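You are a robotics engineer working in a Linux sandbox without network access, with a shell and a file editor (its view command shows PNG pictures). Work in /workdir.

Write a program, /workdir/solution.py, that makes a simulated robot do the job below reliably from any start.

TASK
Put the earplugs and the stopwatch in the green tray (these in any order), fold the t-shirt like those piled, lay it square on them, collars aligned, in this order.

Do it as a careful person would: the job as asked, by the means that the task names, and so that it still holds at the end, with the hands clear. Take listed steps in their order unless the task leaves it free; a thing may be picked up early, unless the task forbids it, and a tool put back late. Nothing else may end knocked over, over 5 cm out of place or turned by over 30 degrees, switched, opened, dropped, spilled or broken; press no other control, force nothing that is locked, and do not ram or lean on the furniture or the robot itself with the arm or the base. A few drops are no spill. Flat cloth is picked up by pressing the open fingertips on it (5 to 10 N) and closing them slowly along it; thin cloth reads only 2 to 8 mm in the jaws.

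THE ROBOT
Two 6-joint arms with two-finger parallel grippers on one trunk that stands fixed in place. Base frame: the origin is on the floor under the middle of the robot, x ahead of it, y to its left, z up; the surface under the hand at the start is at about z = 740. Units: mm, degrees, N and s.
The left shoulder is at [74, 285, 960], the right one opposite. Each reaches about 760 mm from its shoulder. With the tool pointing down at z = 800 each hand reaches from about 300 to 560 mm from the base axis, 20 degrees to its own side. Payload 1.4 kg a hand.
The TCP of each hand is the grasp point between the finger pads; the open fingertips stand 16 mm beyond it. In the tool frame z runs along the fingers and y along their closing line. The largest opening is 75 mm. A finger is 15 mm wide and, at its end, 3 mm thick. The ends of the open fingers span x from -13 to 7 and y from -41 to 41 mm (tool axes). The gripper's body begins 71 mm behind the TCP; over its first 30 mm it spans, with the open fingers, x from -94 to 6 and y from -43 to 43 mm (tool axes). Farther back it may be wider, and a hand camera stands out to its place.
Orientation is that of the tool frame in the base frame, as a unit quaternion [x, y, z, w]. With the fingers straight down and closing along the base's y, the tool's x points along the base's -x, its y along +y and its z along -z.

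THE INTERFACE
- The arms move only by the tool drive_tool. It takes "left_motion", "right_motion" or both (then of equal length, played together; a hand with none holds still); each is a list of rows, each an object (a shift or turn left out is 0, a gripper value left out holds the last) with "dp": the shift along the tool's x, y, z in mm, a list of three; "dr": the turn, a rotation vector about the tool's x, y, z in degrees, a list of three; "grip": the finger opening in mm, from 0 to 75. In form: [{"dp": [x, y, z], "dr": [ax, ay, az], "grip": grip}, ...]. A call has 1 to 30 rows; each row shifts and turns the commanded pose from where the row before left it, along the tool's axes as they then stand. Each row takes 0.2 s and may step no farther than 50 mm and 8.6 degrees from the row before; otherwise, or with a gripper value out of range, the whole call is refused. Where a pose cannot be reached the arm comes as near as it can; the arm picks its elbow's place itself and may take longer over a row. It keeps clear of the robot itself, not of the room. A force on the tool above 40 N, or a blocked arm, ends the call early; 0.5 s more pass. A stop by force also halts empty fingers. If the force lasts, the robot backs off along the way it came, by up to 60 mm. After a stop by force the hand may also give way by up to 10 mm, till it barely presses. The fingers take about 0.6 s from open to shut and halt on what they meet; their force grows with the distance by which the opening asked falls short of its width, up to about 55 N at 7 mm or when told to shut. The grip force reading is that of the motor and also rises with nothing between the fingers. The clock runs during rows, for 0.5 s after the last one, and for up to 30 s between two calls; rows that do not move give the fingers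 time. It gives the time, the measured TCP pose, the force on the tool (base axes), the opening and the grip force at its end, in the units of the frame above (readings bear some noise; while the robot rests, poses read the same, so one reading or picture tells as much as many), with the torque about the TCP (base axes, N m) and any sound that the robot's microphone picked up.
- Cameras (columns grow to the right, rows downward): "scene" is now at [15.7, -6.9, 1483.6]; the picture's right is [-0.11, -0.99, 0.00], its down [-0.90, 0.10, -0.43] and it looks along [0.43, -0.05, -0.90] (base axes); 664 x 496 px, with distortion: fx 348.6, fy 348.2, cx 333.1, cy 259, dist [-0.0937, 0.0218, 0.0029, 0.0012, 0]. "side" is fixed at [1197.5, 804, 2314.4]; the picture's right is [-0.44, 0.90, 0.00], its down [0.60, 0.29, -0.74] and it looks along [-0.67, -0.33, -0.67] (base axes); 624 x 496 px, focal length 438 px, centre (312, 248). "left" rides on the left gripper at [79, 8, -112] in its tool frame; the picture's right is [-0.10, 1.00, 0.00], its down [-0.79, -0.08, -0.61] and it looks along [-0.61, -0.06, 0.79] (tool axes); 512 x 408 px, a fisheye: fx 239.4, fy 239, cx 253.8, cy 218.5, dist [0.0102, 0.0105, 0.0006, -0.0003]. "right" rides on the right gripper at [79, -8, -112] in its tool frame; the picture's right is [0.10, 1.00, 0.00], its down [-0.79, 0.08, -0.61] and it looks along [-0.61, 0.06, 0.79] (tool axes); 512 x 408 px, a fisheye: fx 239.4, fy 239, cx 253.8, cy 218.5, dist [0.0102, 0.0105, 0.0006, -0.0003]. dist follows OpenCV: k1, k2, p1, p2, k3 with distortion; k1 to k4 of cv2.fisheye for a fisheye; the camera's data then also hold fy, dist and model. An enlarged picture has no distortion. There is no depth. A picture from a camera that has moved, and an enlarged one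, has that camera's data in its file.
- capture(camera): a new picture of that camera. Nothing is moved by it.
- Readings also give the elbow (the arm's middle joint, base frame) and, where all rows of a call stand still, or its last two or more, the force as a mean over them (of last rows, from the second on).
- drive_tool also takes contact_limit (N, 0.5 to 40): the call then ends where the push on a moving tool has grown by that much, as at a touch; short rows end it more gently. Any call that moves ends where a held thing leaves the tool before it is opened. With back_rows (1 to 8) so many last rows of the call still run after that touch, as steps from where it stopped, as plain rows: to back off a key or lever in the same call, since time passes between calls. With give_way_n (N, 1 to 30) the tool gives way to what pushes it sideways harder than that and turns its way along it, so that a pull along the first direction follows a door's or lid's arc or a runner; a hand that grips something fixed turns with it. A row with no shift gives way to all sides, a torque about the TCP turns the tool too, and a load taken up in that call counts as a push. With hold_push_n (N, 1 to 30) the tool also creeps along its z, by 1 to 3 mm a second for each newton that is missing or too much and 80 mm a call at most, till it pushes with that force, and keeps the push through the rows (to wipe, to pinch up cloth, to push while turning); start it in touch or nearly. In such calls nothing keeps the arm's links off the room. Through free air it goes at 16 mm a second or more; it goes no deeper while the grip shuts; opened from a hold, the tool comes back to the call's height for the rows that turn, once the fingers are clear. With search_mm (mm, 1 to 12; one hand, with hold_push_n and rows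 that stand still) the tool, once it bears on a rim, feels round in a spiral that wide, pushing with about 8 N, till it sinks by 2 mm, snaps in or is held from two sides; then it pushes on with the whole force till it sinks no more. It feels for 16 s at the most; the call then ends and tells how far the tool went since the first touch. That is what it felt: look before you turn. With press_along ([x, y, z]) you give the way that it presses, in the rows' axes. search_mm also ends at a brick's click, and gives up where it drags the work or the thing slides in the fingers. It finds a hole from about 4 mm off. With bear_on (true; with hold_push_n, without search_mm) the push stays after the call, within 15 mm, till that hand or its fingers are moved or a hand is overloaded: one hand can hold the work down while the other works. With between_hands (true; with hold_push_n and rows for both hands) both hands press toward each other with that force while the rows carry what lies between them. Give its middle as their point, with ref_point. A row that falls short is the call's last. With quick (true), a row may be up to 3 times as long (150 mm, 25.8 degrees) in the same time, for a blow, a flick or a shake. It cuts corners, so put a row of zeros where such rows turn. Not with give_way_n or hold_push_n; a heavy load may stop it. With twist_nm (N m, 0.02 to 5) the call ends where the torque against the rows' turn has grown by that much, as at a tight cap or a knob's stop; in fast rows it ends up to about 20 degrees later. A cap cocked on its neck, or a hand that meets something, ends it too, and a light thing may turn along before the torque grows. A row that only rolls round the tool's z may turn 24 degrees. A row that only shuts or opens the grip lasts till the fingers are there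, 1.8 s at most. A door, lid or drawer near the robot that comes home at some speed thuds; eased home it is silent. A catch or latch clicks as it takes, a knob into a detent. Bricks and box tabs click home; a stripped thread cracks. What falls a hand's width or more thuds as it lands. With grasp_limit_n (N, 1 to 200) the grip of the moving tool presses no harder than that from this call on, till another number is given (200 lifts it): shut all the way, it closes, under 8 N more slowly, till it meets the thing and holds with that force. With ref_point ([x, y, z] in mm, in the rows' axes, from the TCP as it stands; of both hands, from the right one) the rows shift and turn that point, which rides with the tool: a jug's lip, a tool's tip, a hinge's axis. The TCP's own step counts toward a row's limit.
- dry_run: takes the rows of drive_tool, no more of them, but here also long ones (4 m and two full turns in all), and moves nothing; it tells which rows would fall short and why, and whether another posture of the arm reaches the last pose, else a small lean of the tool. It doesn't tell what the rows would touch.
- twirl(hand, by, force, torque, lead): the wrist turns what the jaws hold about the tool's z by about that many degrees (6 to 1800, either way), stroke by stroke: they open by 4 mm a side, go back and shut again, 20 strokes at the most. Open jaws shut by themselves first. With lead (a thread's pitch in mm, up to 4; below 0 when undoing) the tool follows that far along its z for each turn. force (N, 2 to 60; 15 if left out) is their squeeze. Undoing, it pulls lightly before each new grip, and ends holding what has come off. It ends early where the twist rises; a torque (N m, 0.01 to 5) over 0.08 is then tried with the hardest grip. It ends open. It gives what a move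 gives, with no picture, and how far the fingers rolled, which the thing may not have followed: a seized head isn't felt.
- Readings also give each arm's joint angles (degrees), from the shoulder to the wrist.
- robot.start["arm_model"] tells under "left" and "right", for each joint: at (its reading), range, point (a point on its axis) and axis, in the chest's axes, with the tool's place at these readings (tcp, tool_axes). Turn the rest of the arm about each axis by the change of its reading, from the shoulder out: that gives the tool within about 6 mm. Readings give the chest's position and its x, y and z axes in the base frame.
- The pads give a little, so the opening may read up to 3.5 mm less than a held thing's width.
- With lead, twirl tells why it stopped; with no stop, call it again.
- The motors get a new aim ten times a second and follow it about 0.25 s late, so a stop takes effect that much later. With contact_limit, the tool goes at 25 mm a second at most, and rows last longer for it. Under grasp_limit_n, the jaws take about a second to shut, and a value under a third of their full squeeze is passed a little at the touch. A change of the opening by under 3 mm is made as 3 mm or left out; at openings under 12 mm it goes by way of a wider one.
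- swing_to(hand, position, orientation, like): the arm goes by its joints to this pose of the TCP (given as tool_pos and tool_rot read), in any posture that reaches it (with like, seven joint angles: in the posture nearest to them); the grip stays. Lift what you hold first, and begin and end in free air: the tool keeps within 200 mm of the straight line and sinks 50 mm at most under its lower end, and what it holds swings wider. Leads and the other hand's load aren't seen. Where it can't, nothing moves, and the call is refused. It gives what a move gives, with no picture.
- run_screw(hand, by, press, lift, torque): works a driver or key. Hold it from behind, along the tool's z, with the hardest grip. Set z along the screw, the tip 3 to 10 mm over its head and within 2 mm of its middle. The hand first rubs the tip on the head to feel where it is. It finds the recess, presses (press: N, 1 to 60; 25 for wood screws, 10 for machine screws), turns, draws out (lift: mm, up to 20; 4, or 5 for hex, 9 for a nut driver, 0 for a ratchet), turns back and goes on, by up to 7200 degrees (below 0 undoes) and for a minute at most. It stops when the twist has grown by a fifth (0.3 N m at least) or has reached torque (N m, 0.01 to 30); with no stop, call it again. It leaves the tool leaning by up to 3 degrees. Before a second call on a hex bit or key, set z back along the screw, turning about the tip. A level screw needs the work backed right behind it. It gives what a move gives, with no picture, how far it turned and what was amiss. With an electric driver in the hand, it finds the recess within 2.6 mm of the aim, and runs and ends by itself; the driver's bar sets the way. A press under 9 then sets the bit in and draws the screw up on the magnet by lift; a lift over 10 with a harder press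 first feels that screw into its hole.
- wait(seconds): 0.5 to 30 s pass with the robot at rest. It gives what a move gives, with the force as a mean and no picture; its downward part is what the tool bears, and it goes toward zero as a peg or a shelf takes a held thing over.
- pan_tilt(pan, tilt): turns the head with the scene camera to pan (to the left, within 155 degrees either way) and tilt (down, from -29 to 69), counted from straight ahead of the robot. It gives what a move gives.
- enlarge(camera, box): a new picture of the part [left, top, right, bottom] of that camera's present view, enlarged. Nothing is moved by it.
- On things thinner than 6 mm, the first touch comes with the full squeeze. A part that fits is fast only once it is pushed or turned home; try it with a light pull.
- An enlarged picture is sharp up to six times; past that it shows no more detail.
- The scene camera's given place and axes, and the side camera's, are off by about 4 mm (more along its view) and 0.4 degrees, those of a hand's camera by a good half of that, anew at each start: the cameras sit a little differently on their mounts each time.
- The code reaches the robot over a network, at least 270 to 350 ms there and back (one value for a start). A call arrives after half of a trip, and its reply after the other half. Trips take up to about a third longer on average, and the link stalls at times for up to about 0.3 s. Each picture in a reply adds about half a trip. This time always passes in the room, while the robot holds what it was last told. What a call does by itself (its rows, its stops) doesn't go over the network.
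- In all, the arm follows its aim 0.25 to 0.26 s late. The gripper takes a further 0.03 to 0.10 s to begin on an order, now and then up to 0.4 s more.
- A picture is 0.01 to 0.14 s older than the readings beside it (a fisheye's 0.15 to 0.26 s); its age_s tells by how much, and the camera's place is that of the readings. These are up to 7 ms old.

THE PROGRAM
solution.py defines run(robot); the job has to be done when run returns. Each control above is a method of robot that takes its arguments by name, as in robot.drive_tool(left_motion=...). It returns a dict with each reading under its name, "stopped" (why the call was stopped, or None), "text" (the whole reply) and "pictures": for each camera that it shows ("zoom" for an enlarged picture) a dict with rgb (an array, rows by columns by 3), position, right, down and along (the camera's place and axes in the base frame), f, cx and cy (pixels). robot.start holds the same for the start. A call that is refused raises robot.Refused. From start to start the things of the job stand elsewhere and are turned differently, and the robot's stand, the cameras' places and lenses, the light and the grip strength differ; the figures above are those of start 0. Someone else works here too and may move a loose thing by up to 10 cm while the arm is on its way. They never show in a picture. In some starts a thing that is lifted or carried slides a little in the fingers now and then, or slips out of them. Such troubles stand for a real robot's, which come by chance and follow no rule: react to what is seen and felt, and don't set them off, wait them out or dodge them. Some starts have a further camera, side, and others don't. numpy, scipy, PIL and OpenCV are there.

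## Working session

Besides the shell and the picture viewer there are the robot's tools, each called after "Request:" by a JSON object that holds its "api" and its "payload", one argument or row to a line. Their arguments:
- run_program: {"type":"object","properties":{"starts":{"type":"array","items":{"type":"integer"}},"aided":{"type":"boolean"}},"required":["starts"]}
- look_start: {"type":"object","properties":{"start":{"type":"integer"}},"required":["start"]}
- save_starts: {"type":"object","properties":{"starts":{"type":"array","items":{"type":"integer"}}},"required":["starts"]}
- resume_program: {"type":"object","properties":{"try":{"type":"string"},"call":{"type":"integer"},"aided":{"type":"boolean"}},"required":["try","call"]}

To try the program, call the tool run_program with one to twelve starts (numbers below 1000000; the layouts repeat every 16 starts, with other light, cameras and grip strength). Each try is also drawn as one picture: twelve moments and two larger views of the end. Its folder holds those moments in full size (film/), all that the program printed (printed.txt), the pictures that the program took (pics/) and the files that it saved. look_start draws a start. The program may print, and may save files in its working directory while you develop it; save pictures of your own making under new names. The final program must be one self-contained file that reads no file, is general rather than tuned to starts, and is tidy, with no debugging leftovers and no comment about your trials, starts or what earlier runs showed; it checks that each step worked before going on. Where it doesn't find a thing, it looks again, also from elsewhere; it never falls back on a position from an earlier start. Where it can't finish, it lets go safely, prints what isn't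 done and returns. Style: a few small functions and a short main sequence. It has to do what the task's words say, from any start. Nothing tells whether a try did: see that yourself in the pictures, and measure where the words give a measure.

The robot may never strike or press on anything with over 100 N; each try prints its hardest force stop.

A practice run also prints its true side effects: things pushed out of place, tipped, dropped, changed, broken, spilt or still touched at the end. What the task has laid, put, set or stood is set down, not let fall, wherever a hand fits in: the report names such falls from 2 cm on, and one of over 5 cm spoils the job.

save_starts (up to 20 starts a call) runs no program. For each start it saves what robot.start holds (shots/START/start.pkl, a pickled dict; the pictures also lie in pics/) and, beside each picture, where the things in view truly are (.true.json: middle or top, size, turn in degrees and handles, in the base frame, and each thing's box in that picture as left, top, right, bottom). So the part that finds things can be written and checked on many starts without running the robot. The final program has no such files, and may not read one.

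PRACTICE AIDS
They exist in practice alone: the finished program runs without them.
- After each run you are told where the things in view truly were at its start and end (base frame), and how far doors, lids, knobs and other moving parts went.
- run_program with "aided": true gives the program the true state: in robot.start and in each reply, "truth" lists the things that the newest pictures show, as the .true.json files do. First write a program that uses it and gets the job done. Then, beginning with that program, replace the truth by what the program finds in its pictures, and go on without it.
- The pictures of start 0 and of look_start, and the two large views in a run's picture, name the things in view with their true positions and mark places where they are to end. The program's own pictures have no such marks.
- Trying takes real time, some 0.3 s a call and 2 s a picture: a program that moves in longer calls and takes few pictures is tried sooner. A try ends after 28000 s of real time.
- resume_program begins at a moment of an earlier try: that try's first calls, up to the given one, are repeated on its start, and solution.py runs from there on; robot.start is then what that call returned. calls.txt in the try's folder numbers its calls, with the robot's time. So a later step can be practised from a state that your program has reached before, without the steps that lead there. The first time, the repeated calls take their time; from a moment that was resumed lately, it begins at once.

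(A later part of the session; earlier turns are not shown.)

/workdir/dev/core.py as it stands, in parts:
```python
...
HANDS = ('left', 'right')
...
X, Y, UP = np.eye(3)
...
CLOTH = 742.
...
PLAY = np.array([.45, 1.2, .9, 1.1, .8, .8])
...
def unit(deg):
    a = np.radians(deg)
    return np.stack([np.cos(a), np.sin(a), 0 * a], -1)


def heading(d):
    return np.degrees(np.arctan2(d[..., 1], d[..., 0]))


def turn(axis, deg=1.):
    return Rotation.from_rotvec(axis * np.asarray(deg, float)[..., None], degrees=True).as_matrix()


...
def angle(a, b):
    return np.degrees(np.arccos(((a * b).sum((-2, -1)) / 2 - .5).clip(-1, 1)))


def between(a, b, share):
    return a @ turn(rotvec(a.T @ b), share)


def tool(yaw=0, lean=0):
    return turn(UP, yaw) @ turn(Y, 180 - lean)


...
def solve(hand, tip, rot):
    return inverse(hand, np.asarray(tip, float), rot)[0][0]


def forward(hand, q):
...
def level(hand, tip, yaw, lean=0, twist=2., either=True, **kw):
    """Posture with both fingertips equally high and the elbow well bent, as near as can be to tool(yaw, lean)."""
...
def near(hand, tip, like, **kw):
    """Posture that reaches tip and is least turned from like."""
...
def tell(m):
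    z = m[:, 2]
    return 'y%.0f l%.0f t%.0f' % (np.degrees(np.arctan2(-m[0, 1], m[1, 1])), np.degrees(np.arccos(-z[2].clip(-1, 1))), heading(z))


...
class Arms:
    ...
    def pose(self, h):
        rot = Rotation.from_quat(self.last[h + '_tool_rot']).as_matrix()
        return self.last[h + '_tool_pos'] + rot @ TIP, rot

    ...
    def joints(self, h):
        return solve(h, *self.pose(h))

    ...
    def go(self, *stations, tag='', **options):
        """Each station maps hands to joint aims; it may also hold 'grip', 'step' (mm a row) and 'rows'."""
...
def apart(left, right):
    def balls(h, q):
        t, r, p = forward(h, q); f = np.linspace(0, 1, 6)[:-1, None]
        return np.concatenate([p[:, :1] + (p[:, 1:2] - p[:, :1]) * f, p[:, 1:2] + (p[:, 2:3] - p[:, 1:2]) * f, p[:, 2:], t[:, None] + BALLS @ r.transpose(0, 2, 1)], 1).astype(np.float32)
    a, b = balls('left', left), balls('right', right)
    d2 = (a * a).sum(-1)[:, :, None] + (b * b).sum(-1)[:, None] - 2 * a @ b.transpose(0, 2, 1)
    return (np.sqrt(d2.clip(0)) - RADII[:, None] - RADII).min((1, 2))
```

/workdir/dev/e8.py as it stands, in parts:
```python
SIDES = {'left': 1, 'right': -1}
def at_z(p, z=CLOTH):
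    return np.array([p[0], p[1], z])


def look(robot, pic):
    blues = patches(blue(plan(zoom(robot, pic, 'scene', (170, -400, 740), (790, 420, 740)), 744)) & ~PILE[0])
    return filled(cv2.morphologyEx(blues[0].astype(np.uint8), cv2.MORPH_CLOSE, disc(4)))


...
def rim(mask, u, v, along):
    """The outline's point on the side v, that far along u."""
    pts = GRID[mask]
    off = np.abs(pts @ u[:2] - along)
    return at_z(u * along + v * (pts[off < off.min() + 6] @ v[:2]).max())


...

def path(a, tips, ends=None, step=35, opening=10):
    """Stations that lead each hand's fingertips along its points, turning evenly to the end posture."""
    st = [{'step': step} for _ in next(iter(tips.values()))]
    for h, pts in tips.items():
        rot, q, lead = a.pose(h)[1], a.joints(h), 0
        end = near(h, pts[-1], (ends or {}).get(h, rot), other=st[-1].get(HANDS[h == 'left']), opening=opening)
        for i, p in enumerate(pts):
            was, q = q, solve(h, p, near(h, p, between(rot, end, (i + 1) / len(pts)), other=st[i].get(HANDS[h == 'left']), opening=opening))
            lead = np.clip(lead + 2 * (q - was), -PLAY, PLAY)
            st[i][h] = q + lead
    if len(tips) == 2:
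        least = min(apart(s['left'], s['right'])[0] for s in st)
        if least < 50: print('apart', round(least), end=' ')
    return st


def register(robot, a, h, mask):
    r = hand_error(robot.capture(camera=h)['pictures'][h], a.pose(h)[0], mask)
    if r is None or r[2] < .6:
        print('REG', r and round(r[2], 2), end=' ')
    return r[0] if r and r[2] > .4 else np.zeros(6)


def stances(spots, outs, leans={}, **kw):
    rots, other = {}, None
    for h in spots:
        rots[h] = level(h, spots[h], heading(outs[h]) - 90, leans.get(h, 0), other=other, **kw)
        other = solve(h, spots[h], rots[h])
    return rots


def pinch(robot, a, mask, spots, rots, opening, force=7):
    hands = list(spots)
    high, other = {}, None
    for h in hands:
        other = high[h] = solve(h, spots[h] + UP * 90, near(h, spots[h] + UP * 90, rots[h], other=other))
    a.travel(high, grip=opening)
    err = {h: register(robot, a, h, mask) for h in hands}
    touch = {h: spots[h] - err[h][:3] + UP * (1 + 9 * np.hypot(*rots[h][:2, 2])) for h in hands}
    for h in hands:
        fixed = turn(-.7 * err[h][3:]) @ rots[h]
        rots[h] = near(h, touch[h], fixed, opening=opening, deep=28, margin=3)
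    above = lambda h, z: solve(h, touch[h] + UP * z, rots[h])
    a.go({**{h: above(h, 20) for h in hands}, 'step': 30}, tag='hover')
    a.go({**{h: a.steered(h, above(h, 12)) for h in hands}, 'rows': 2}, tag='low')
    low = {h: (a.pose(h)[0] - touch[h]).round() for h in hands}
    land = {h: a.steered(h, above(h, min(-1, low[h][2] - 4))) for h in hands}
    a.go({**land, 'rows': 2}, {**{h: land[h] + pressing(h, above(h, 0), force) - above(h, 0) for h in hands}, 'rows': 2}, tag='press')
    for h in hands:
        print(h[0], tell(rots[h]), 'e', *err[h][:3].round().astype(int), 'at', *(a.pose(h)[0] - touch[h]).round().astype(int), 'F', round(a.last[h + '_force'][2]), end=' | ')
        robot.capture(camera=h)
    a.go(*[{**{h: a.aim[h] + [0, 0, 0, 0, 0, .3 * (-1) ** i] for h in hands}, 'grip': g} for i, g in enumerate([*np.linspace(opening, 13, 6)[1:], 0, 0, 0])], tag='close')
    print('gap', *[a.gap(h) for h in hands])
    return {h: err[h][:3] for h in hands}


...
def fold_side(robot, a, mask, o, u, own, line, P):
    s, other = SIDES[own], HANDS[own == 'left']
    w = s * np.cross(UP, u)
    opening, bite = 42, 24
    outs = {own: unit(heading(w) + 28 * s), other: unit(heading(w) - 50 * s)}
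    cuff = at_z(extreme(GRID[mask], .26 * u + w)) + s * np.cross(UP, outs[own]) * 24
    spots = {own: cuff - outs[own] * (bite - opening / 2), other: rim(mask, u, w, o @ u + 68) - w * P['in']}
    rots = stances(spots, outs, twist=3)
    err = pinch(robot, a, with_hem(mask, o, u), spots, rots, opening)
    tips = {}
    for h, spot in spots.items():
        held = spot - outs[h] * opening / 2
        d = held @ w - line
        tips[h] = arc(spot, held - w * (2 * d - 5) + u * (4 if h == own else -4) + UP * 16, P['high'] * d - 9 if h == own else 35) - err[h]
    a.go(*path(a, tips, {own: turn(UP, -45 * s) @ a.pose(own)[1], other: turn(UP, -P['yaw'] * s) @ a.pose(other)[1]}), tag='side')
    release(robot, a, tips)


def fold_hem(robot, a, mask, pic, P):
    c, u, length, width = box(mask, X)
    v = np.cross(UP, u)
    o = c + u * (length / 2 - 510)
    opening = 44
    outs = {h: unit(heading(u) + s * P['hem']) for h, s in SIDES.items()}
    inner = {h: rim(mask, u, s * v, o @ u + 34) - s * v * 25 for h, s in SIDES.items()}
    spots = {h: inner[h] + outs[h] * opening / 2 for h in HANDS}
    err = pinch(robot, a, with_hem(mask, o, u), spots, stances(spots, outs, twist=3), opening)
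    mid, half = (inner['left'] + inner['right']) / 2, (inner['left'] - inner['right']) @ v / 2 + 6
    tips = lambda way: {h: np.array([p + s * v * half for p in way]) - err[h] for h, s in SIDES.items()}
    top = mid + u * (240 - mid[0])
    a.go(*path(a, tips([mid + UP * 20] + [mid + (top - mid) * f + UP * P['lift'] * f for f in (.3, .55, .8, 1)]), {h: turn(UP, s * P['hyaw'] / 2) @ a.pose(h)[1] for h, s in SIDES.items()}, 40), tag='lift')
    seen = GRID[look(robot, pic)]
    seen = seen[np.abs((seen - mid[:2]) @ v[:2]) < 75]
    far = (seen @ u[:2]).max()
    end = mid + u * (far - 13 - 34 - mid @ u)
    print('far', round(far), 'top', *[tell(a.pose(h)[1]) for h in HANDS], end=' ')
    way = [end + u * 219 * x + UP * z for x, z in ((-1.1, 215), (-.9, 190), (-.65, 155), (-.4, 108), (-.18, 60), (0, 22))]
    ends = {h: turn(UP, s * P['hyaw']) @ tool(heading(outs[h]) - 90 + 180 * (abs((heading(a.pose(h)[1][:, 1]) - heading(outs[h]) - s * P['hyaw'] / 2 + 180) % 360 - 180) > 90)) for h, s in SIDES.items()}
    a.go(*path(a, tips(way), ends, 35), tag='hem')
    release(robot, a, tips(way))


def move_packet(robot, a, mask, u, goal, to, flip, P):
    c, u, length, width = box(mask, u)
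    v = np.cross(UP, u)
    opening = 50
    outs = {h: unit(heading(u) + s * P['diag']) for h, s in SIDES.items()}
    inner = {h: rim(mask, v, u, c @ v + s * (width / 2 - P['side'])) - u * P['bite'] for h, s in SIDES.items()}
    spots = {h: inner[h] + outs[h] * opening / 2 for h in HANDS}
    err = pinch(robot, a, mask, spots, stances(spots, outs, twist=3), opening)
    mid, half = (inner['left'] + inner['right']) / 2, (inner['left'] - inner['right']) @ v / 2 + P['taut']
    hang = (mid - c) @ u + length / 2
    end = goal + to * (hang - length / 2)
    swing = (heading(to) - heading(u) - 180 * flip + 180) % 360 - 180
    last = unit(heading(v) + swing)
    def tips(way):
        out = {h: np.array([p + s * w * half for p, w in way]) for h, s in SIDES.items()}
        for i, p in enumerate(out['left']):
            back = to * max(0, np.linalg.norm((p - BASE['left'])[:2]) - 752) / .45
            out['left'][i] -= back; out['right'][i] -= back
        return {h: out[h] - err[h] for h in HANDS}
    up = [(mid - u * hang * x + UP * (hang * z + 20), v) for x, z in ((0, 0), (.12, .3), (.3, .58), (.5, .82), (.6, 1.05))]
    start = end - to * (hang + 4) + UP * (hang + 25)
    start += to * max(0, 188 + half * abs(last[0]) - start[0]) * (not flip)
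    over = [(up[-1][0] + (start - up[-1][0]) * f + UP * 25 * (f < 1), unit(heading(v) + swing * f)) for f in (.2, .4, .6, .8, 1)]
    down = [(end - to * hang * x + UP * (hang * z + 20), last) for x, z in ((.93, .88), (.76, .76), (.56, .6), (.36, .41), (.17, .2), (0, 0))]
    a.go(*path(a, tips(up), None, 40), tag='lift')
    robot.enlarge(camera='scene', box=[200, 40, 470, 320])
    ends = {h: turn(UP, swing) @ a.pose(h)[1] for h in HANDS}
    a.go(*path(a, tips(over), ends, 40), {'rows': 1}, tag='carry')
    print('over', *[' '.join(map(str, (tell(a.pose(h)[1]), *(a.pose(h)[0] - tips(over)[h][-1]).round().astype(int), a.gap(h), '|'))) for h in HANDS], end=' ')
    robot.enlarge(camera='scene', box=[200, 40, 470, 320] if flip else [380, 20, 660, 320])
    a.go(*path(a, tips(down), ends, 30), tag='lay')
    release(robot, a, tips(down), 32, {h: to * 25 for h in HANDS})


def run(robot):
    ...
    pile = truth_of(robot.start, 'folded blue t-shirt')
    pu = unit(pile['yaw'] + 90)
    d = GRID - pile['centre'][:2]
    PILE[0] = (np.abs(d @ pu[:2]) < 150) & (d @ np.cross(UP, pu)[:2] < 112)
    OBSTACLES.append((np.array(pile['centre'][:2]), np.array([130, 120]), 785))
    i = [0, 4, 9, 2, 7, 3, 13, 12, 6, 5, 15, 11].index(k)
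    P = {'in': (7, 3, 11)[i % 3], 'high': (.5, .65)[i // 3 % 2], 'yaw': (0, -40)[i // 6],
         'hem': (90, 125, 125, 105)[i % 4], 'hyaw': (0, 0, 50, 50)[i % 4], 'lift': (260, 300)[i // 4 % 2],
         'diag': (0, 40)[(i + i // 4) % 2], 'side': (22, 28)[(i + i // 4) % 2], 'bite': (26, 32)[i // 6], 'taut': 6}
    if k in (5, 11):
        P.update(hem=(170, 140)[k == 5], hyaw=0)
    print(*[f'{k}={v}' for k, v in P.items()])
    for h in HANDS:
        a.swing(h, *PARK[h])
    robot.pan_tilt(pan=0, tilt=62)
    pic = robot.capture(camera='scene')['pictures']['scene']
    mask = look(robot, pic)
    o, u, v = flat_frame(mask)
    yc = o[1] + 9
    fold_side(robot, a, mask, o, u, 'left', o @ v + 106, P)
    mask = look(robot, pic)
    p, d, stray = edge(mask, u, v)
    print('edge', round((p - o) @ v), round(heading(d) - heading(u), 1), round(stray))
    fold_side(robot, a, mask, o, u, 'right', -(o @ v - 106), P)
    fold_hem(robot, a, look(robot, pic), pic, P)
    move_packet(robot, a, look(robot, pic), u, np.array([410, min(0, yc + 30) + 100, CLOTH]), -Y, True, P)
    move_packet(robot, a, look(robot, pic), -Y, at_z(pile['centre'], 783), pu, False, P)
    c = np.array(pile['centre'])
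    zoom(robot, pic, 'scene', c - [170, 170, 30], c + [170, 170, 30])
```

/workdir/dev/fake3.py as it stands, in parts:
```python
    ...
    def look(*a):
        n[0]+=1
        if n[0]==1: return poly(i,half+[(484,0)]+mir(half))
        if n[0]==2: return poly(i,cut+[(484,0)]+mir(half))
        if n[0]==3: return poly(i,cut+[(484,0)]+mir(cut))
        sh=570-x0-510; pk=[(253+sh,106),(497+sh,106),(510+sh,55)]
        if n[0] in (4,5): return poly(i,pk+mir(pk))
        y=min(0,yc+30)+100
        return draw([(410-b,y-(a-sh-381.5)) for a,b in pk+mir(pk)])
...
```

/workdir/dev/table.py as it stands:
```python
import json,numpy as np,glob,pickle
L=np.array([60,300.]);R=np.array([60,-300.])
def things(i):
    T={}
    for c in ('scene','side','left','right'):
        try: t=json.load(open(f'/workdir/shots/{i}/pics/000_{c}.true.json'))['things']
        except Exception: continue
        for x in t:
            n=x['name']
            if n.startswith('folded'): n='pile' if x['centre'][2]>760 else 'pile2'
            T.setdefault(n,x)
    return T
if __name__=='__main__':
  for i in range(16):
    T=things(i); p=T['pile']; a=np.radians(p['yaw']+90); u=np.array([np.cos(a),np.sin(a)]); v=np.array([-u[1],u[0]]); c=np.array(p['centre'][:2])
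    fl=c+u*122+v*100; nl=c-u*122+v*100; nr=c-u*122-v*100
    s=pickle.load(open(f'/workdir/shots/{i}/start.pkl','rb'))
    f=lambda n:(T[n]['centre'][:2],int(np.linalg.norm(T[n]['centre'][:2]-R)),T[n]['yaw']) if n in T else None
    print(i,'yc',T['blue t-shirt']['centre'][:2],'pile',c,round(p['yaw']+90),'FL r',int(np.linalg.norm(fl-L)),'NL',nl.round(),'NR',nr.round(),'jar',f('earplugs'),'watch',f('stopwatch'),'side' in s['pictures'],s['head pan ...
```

```bash
cd /workdir; python3 - <<'E'
s=open('dev/e8.py').read()
a=s.index("def stances("); b=s.index("def pinch(")
s=s[:a]+'''def leaning(yaw, lean, toward):
    return turn(np.cross(unit(toward), UP), lean) @ tool(yaw)


def stances(spots, yaws, leans={}, **kw):
    rots, other = {}, None
    for h in [*spots, *spots]:
        rots[h] = level(h, spots[h], yaws[h], leans.get(h, 0), other=other, twist=3, **kw)
        other = solve(h, spots[h], rots[h])
    return rots


'''+s[b:]
s=s.replace("rots = stances(spots, outs, twist=3)","rots = stances(spots, {h: heading(outs[h]) - 90 for h in spots})")
s=s.replace("stances(spots, outs, twist=3), opening)\n    mid, half = (inner['left'] + inner['right']) / 2, (inner['left'] - inner['right']) @ v / 2 + 6","stances(spots, yaws, either=False), opening)\n    mid, half = (inner['left'] + inner['right']) / 2, (inner['left'] - inner['right']) @ v / 2 + 6")
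s=s.replace("    inner = {h: rim(mask, u, s * v, o @ u + 34)","    yaws = {h: heading(u) + s * (P['hem'] - 90) for h, s in SIDES.items()}\n    inner = {h: rim(mask, u, s * v, o @ u + 34)")
a=s.index("    ends = {h: turn(UP, s * P['hyaw']) @ tool("); b=s.index("    a.go(*path(a, tips(way), ends, 35)")
s=s[:a]+"    ends = {h: tool(yaws[h] + s * P['hyaw']) for h, s in SIDES.items()}\n"+s[b:]
s=s.replace("def move_packet(robot, a, mask, u, goal, to, flip, P):","def move_packet(robot, a, mask, u, goal, to, flip, yaws, leans, ends, P):")
s=s.replace("""    outs = {h: unit(heading(u) + s * P['diag']) for h, s in SIDES.items()}
    inner = {h: rim(mask, v, u, c @ v + s * (width / 2 - P['side'])) - u * P['bite'] for h, s in SIDES.items()}
""","""    yaws = {h: heading(u) + yaws[h] for h in HANDS}
    outs = {h: unit(yaws[h] + 90) * np.sign(unit(yaws[h] + 90) @ (u + s * v * .8)) for h, s in SIDES.items()}
    inner = {h: rim(mask, v, u, c @ v + s * (width / 2 - P['side'])) - u * P['bite'] for h, s in SIDES.items()}
""")
s=s.replace("err = pinch(robot, a, mask, spots, stances(spots, outs, twist=3), opening)","err = pinch(robot, a, mask, spots, stances(spots, yaws, leans, either=False), opening)")
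s=s.replace("    ends = {h: turn(UP, swing) @ a.pose(h)[1] for h in HANDS}\n","")
a=s.index("    move_packet(robot, a, look(robot, pic), u, np.array"); b=s.index("    c = np.array(pile['centre'])")
s=s[:a]+'''    move_packet(robot, a, look(robot, pic), u, np.array([400, min(30, yc + 65) + 98, CLOTH]), -Y, True, {'left': -90 + P['dl'], 'right': 90 - P['dr']}, {},
                {'left': leaning(-45, 35, -65), 'right': leaning(110, 42, 70)}, P)
    yaw = heading(pu)
    move_packet(robot, a, look(robot, pic), -Y, at_z(pile['centre'], 783), pu, False, {'left': 0, 'right': 90 - P['d3']}, {'left': 40, 'right': 20},
                {'left': leaning(yaw - 10, 45, -70), 'right': leaning(yaw + 80 - P['d3'], 25, 70)}, P)
'''+s[b:]
s=s.replace("'diag': (0, 40)[(i + i // 4) % 2], 'side': (22, 28)[(i + i // 4) % 2]","'dl': (10, 45)[(i + i // 4) % 2], 'dr': (0, -20)[i // 2 % 2], 'd3': (35, 50)[i // 3 % 2], 'side': 26")
s=s.replace("'bite': (26, 32)[i // 6]","'bite': (28, 33)[i // 6]")
s=s.replace("""        other = high[h] = solve(h, spots[h] + UP * 90, near(h, spots[h] + UP * 90, rots[h], other=other))
""","""        other = high[h] = solve(h, spots[h] + UP * 90, near(h, spots[h] + UP * 90, rots[h], other=other))
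    if len(hands) == 2:
        least = apart(**{h: solve(h, spots[h], rots[h]) for h in hands})[0]
        if least < 60: print('stance apart', round(least), end=' ')
""")
open('dev/e8.py','w').write(s)
s=open('dev/fake3.py').read()
s=s.replace("y=min(0,yc+30)+100","y=min(30,yc+65)+98").replace("410-b","400-b")
open('dev/fake3.py','w').write(s)
E
cat dev/core.py dev/see.py dev/e8.py > solution.py; cd /tmp; (python3 /workdir/dev/fake3.py 0 9 11 13 3 4 > /tmp/o1.txt 2>&1 &  python3 /workdir/dev/fake3.py 2 7 12 6 5 15 > /tmp/o2.txt 2>&1; wait); cat o1.txt o2.txt | grep -v '^box\|^edge\|^in=\|^T ' | sed -E 's/ e 0 0 0 at [-0-9 ]+F [-0-9]+//g; s/ -?[0-9]+ -?[0-9]+ -?[0-9]+ 4 \|/ |/g; s/gap 4 4//' | paste -sd' ' | sed 's/== /\n== /g' | cut -c1-1100
```

```text
== 0 l y30 l14 t30 | r y-48 l4 t132 |  end y-19 l37 t-27 | y-48 l2 t-168 | r y-26 l14 t-26 | l y-116 l46 t-116 |  end y21 l20 t23 | y-114 l41 t-120 | l y2 l26 t-178 | r y2 l22 t-178 |  far 568 top y2 l18 t-121 y4 l11 t87 end y3 l13 t-23 | y2 l2 t-9 | l y-74 l40 t-74 | r y84 l36 t84 |  over y-49 l36 t-64 | y100 l69 t90 | end y-48 l36 t-64 | y107 l49 t107 | l y-90 l40 t-90 | r y-35 l20 t-35 |  apart 9 over y-23 l57 t-71 | y62 l64 t-55 | apart -4 end y-32 l67 t-63 | y49 l26 t72 | 
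== 9 l y30 l10 t30 | r y124 l46 t124 |  end y-15 l19 t-25 | y123 l41 t128 | r y-26 l20 t-26 | l y52 l2 t-128 |  end y22 l39 t29 | y53 l2 t-80 | l y37 l32 t-143 | r y-25 l28 t155 |  far 573 top y66 l27 t-101 y-50 l24 t129 end y87 l2 t139 | y-79 l42 t84 | l y-74 l26 t-74 | r y84 l46 t84 |  over y-48 l36 t-63 | y101 l72 t88 | end y-48 l35 t-64 | y108 l50 t107 | l y-90 l40 t-90 | r y-35 l20 t-35 |  over y-12 l46 t-69 | y43 l29 t6 | end y-14 l46 t-70 | y54 l26 t69 | 
== 11 l y30 l24 t30 | r y116 l46 t116 |  end y-17 l29 t-17 | y140 l46 t127 | r y-26 l34 t-26 | l y52 l0 t52 |  end y24 l51 t25 | y17 l18 t-72 | l y82 l8 t-98 | r y-70 l36 t110 |  far 573 top y83 l10 t-74 y-71 l33 t111 end y82 l2 t140 | y-76 l39 t102 | l y-43 l16 t-43 | r y88 l46 t88 |  over y-49 l36 t-63 | y99 l72 t88 | end y-48 l35 t-64 | y107 l53 t106 | l y-90 l40 t-90 | r y-50 l20 t-50 |  over y-25 l46 t-69 | y16 l23 t8 | end y-26 l44 t-71 | y28 l26 t72 | 
== 13 l y30 l14 t30 | r y-48 l4 t132 |  end y-19 l37 t-27 | y-10 l10 t115 | r y-26 l14 t-26 | l y-116 l46 t-116 |  end y21 l20 t23 | y-143 l46 t-131 | l y37 l32 t-143 | r y-33 l28 t147 |  far 568 top y63 l28 t-117 y-63 l27 t76 end y84 l0 t-9 | y-85 l38 t97 | l y-43 l28 t-43 | r y100 l28 t100 |  over y-49 l36 t-64 | y105 l68 t92 | end y-48 l36 t-64 | y108 l53 t105 | l y-90 l40 t-90 | r y-35 l20 t-35 |  apart 11 over y-24 l56 t-70 | y53 l65 t-54 | apart 12 end y-33 l70 t-60 | y46 l26 t72 | 
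== 3 l y30 l10 t30 | r y124 l46 t124 |  end y-15 l19 t-25 | y123 l41 t128 | r y-26 l20 t-26 | l y52 l2 t-128 |  end y22 l39 t29 | y53 l2 t-80 | l y37 l32 t-143 | r y-17 l28 t163 |  far 573 top y43 l26 t-77 y-22 l24 t107 end y36 l2 t138 | y-30 l15 t64 | l y-74 l26 t-74 | r y80 l46 t80 |  over y-48 l36 t-63 | y101 l72 t88 | end y-48 l35 t-64 | y108 l50 t107 | l y-90 l40 t-90 | r y-50 l20 t-50 |  over y-20 l44 t-69 | y26 l32 t5 | end y-23 l46 t-70 | y32 l26 t69 | 
== 4 l y30 l12 t30 | r y-48 l4 t132 |  end y-18 l30 t-28 | y-47 l1 t179 | r y-26 l16 t-26 | l y52 l34 t-128 |  end y20 l26 t18 | y55 l28 t-130 | l y37 l32 t-143 | r y-33 l28 t147 |  far 570 top y43 l29 t-126 y-35 l21 t113 end y38 l3 t10 | y-28 l9 t93 | l y-43 l24 t-43 | r y80 l42 t80 |  over y-49 l36 t-63 | y102 l72 t89 | end y-48 l35 t-64 | y108 l52 t107 | l y-90 l40 t-90 | r y-35 l20 t-35 |  apart 41 over y-12 l44 t-69 | y7 l52 t-44 | apart 37 end y-15 l46 t-70 | y53 l26 t73 | 
== 2 l y30 l14 t30 | r y-48 l4 t132 |  end y-19 l37 t-27 | y-48 l2 t-168 | r y-26 l14 t-26 | l y-116 l46 t-116 |  end y21 l20 t23 | y-114 l41 t-120 | l y17 l28 t-163 | r y-13 l26 t167 |  far 568 top y44 l24 t-130 y-42 l20 t100 end y68 l3 t-10 | y-57 l31 t99 | l y-43 l28 t-43 | r y96 l28 t96 |  over y-49 l36 t-64 | y100 l68 t90 | end y-48 l36 t-64 | y107 l49 t107 | l y-90 l40 t-90 | r y-50 l20 t-50 |  apart 44 over y-28 l50 t-70 | y-18 l61 t-51 | apart 43 end y-39 l70 t-61 | y26 l26 t72 | 
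== 7 l y30 l12 t30 | r y-48 l4 t132 |  end y-18 l29 t-28 | y-47 l1 t149 | r y-26 l16 t-26 | l y52 l34 t-128 |  end y20 l26 t18 | y55 l28 t-130 | l y2 l26 t-178 | r y2 l22 t-178 |  far 570 top y7 l22 t-98 y1 l16 t66 end y3 l6 t-15 | y2 l5 t21 | l y-43 l24 t-43 | r y80 l42 t80 |  over y-49 l36 t-63 | y102 l72 t89 | end y-48 l35 t-64 | y108 l52 t107 | l y-90 l40 t-90 | r y-50 l20 t-50 |  apart 33 over y-6 l45 t-69 | y19 l52 t-45 | apart 19 end y-8 l46 t-70 | y44 l26 t73 | 
== 12 l y30 l12 t30 | r y-48 l4 t132 |  end y-18 l30 t-28 | y-14 l9 t111 | r y-26 l16 t-26 | l y52 l34 t-128 |  end y20 l26 t18 | y26 l29 t-115 | l y17 l28 t-163 | r y-13 l26 t167 |  far 570 top y48 l26 t-107 y-43 l25 t92 end y68 l2 t129 | y-60 l33 t93 | l y-74 l34 t-74 | r y88 l46 t88 |  over y-49 l36 t-63 | y98 l71 t87 | end y-48 l35 t-64 | y107 l53 t106 | l y-90 l40 t-90 | r y-35 l20 t-35 |  apart 36 over y-23 l48 t-68 | y-3 l60 t-49 | apart 24 end y-30 l57 t-67 | y45 l26 t73 | 
== 6 l y30 l10 t30 | r y124 l46 t124 |  end y-15 l19 t-25 | y150 l46 t137 | r y-26 l20 t-26 | l y52 l2 t-128 |  end y22 l39 t29 | y21 l11 t-102 | l y2 l26 t-178 | r y2 l22 t-178 |  far 573 top y3 l14 t-97 y-2 l14 t112 end y2 l2 t131 | y3 l17 t27 | l y-74 l24 t-74 | r y80 l46 t80 |  over y-48 l36 t-63 | y101 l71 t88 | end y-48 l35 t-64 | y108 l52 t107 | l y-90 l40 t-90 | r y-35 l20 t-35 |  over y-17 l46 t-69 | y36 l28 t1 | end y-18 l46 t-70 | y50 l26 t69 | 
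== 5 l y30 l26 t30 | r y-48 l2 t132 |  end y-19 l40 t-21 | y-11 l13 t76 | r y-26 l28 t-26 | l y56 l28 t-124 |  end y23 l36 t23 | y34 l26 t-104 | l y52 l0 t52 | r y-48 l24 t132 |  far 570 top y52 l5 t-55 y-48 l23 t115 end y52 l1 t25 | y-41 l21 t101 | l y-43 l22 t-43 | r y84 l44 t84 |  over y-49 l36 t-63 | y99 l71 t87 | end y-48 l35 t-64 | y108 l53 t107 | l y-90 l40 t-90 | r y-50 l20 t-50 |  over y-23 l44 t-69 | y23 l13 t-18 | end y-32 l60 t-63 | y28 l26 t73 | 
== 15 l y30 l10 t30 | r y120 l46 t120 |  end y-15 l19 t-25 | y150 l44 t138 | r y-26 l20 t-26 | l y52 l4 t-128 |  end y22 l39 t29 | y22 l9 t-104 | l y37 l32 t-143 | r y-33 l28 t147 |  far 573 top y66 l27 t-101 y-58 l24 t122 end y87 l2 t139 | y-79 l42 t84 | l y-74 l24 t-74 | r y88 l46 t88 |  over y-48 l36 t-63 | y101 l71 t88 | end y-48 l35 t-64 | y108 l52 t107 | l y-90 l40 t-90 | r y-50 l20 t-50 |  over y-36 l45 t-69 | y7 l29 t2 | end y-37 l44 t-71 | y16 l26 t72 |
```

```bash
cd /workdir; cat > /tmp/f4.py <<'E'
exec(open('/workdir/dev/core.py').read())
import sys; sys.path.insert(0,'/workdir/dev')
from table import things
for k in (0,13,2,12,7,4,14,9,8):
    p=things(k)['pile']; u=unit(p['yaw']+90); v=np.cross(UP,u); c=np.array([*p['centre'][:2],783.])
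    out=[]
    for x,z in ((-125,245),(-100,225),(-70,195),(-20,150)):
        tips={'left':c+u*x+v*87+UP*z,'right':c+u*x-v*87+UP*z}
        like={'left':turn(np.cross(unit(-80),UP),45)@tool(-10),'right':turn(np.cross(unit(20),UP),15)@tool(10)}
        q={'left':None,'right':None}; R={}
        for h in ('right','left','right','left'):
            R[h]=near(h,tips[h],like[h],other=q[HANDS[h=='left']],opening=10); q[h]=solve(h,tips[h],R[h])
        out.append('%s/%s %d'%(tell(R['left']),tell(R['right']),apart(**q)[0]))
    print(k,' | '.join(out))
E
python3 /tmp/f4.py
```

```text
0 y-76 l73 t-110/y8 l19 t-11 65 | y-46 l69 t-105/y8 l14 t3 65 | y-43 l64 t-97/y10 l15 t20 66 | y-26 l58 t-82/y10 l15 t20 65
13 y-61 l69 t-101/y7 l17 t-11 65 | y-42 l65 t-96/y10 l15 t8 65 | y-35 l62 t-89/y10 l15 t20 65 | y-25 l59 t-74/y10 l15 t20 71
2 y-35 l56 t-97/y7 l18 t-14 65 | y-25 l53 t-91/y11 l15 t7 65 | y-19 l51 t-81/y10 l15 t20 65 | y-18 l52 t-75/y10 l15 t20 84
12 y-43 l58 t-103/y8 l18 t-21 65 | y-29 l53 t-97/y9 l16 t3 65 | y-23 l49 t-87/y10 l15 t20 65 | y-17 l48 t-80/y10 l15 t20 77
7 y-26 l56 t-109/y10 l24 t-51 63 | y-27 l50 t-96/y10 l15 t12 65 | y-21 l47 t-86/y10 l15 t20 65 | y-17 l45 t-80/y10 l15 t20 83
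4 y-23 l56 t-104/y9 l19 t-12 65 | y-23 l49 t-90/y10 l15 t10 65 | y-18 l45 t-82/y10 l15 t20 65 | y-17 l45 t-80/y10 l15 t20 93
14 y-27 l55 t-108/y9 l20 t-15 65 | y-26 l48 t-93/y9 l16 t7 65 | y-20 l46 t-84/y10 l15 t20 64 | y-17 l45 t-80/y10 l15 t20 86
9 y-17 l45 t-80/y6 l26 t-6 108 | y-17 l45 t-80/y10 l17 t16 116 | y-17 l45 t-80/y10 l15 t20 117 | y-17 l45 t-80/y10 l15 t20 117
8 y-17 l45 t-80/y6 l31 t-12 102 | y-17 l45 t-80/y9 l18 t4 114 | y-17 l45 t-80/y10 l15 t20 117 | y-17 l45 t-80/y10 l15 t20 117
```

```bash
cd /workdir; python3 - <<'E'
s=open('dev/e8.py').read()
a=s.index("def path("); b=s.index("def register(")
s=s[:a]+'''def postures(tips, likes, **kw):
    """Joint angles for each hand's tip, turned as little as can be from its liked posture."""
    q = {}
    for h in 2 * sorted(tips, reverse=True):
        if h not in q or len(q) == 2 and apart(**q)[0] < 60:
            q[h] = solve(h, tips[h], near(h, tips[h], likes[h], other=q.get(HANDS[h == 'left']), **kw))
    return q


def path(a, tips, ends=None, step=35, opening=10):
    """Stations that lead each hand's fingertips along its points, turning evenly to the end posture."""
    rot = lambda h, q: forward(h, q)[1][0]
    q, lead, stations = {h: a.joints(h) for h in tips}, dict.fromkeys(tips, 0), []
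    end = postures({h: p[-1] for h, p in tips.items()}, {h: (ends or {}).get(h, rot(h, q[h])) for h in tips}, opening=opening)
    n = len(next(iter(tips.values())))
    for i in range(n):
        was, q = q, postures({h: tips[h][i] for h in tips}, {h: between(rot(h, q[h]), rot(h, end[h]), 1 / (n - i)) for h in tips}, opening=opening)
        lead = {h: np.clip(lead[h] + 2 * (q[h] - was[h]), -PLAY, PLAY) for h in tips}
        stations.append({'step': step, **{h: q[h] + lead[h] for h in tips}})
        if len(tips) == 2 and apart(**q)[0] < 50: print('apart', i, round(apart(**q)[0]), end=' ')
        for h in tips:
            if angle(rot(h, was[h]), rot(h, q[h])) > 45: print('JUMP', h, i, round(angle(rot(h, was[h]), rot(h, q[h]))), end=' ')
    return stations


'''+s[b:]
s=s.replace("""    high, other = {}, None
    for h in hands:
        other = high[h] = solve(h, spots[h] + UP * 90, near(h, spots[h] + UP * 90, rots[h], other=other))
""","""    high = postures({h: spots[h] + UP * 90 for h in hands}, rots)
""")
s=s.replace("yaws, leans, ends, P):","yaws, leans, mids, ends, P):").replace("path(a, tips(over), ends, 40)","path(a, tips(over), mids, 40)")
s=s.replace("{'left': leaning(-45, 35, -65), 'right': leaning(110, 42, 70)}, P)","*[{'left': leaning(-45, 35, -65), 'right': leaning(110, 42, 70)}] * 2, P)")
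s=s.replace("                {'left': leaning(yaw - 10, 45, -70), 'right': leaning(yaw + 80 - P['d3'], 25, 70)}, P)","                {'left': leaning(-15, 45, -85), 'right': leaning(10, 15, 20)}, {'left': leaning(yaw - 10, 45, -70), 'right': leaning(yaw + 80 - P['d3'], 25, 70)}, P)")
open('dev/e8.py','w').write(s)
E
cat > dev/chk.sh <<'E'
cd /tmp; (python3 /workdir/dev/fake3.py $1 > /tmp/o1.txt 2>&1 &  python3 /workdir/dev/fake3.py $2 > /tmp/o2.txt 2>&1; wait); cat o1.txt o2.txt | grep -oE '== [0-9]+|(stance )?apart [-0-9 ]+|JUMP [a-z]+ [0-9]+ [0-9]+|SHORT.*|travel [-0-9]+|Error.*|^T [0-9]+|gap|far' | paste -sd' ' | sed 's/== /\n== /g'
E
cat dev/core.py dev/see.py dev/e8.py > solution.py; time bash dev/chk.sh "0 9 11 13 3 4" "2 7 12 6 5 15"
```

```text
== 0 gap gap gap far gap gap T 139 
== 9 gap gap gap far gap gap T 138 
== 11 gap gap gap far gap gap T 140 
== 13 gap gap gap far gap gap T 139 
== 3 gap gap gap far gap gap T 138 
== 4 gap gap gap far gap gap T 136 
== 2 gap gap gap far gap gap T 138 
== 7 gap gap gap far gap gap T 137 
== 12 gap gap gap far gap gap T 137 
== 6 gap gap gap far gap gap T 139 
== 5 gap gap gap far gap gap T 137 
== 15 gap gap gap far gap gap T 140
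real	1m6.729s
user	2m5.459s
sys	0m3.825s
```

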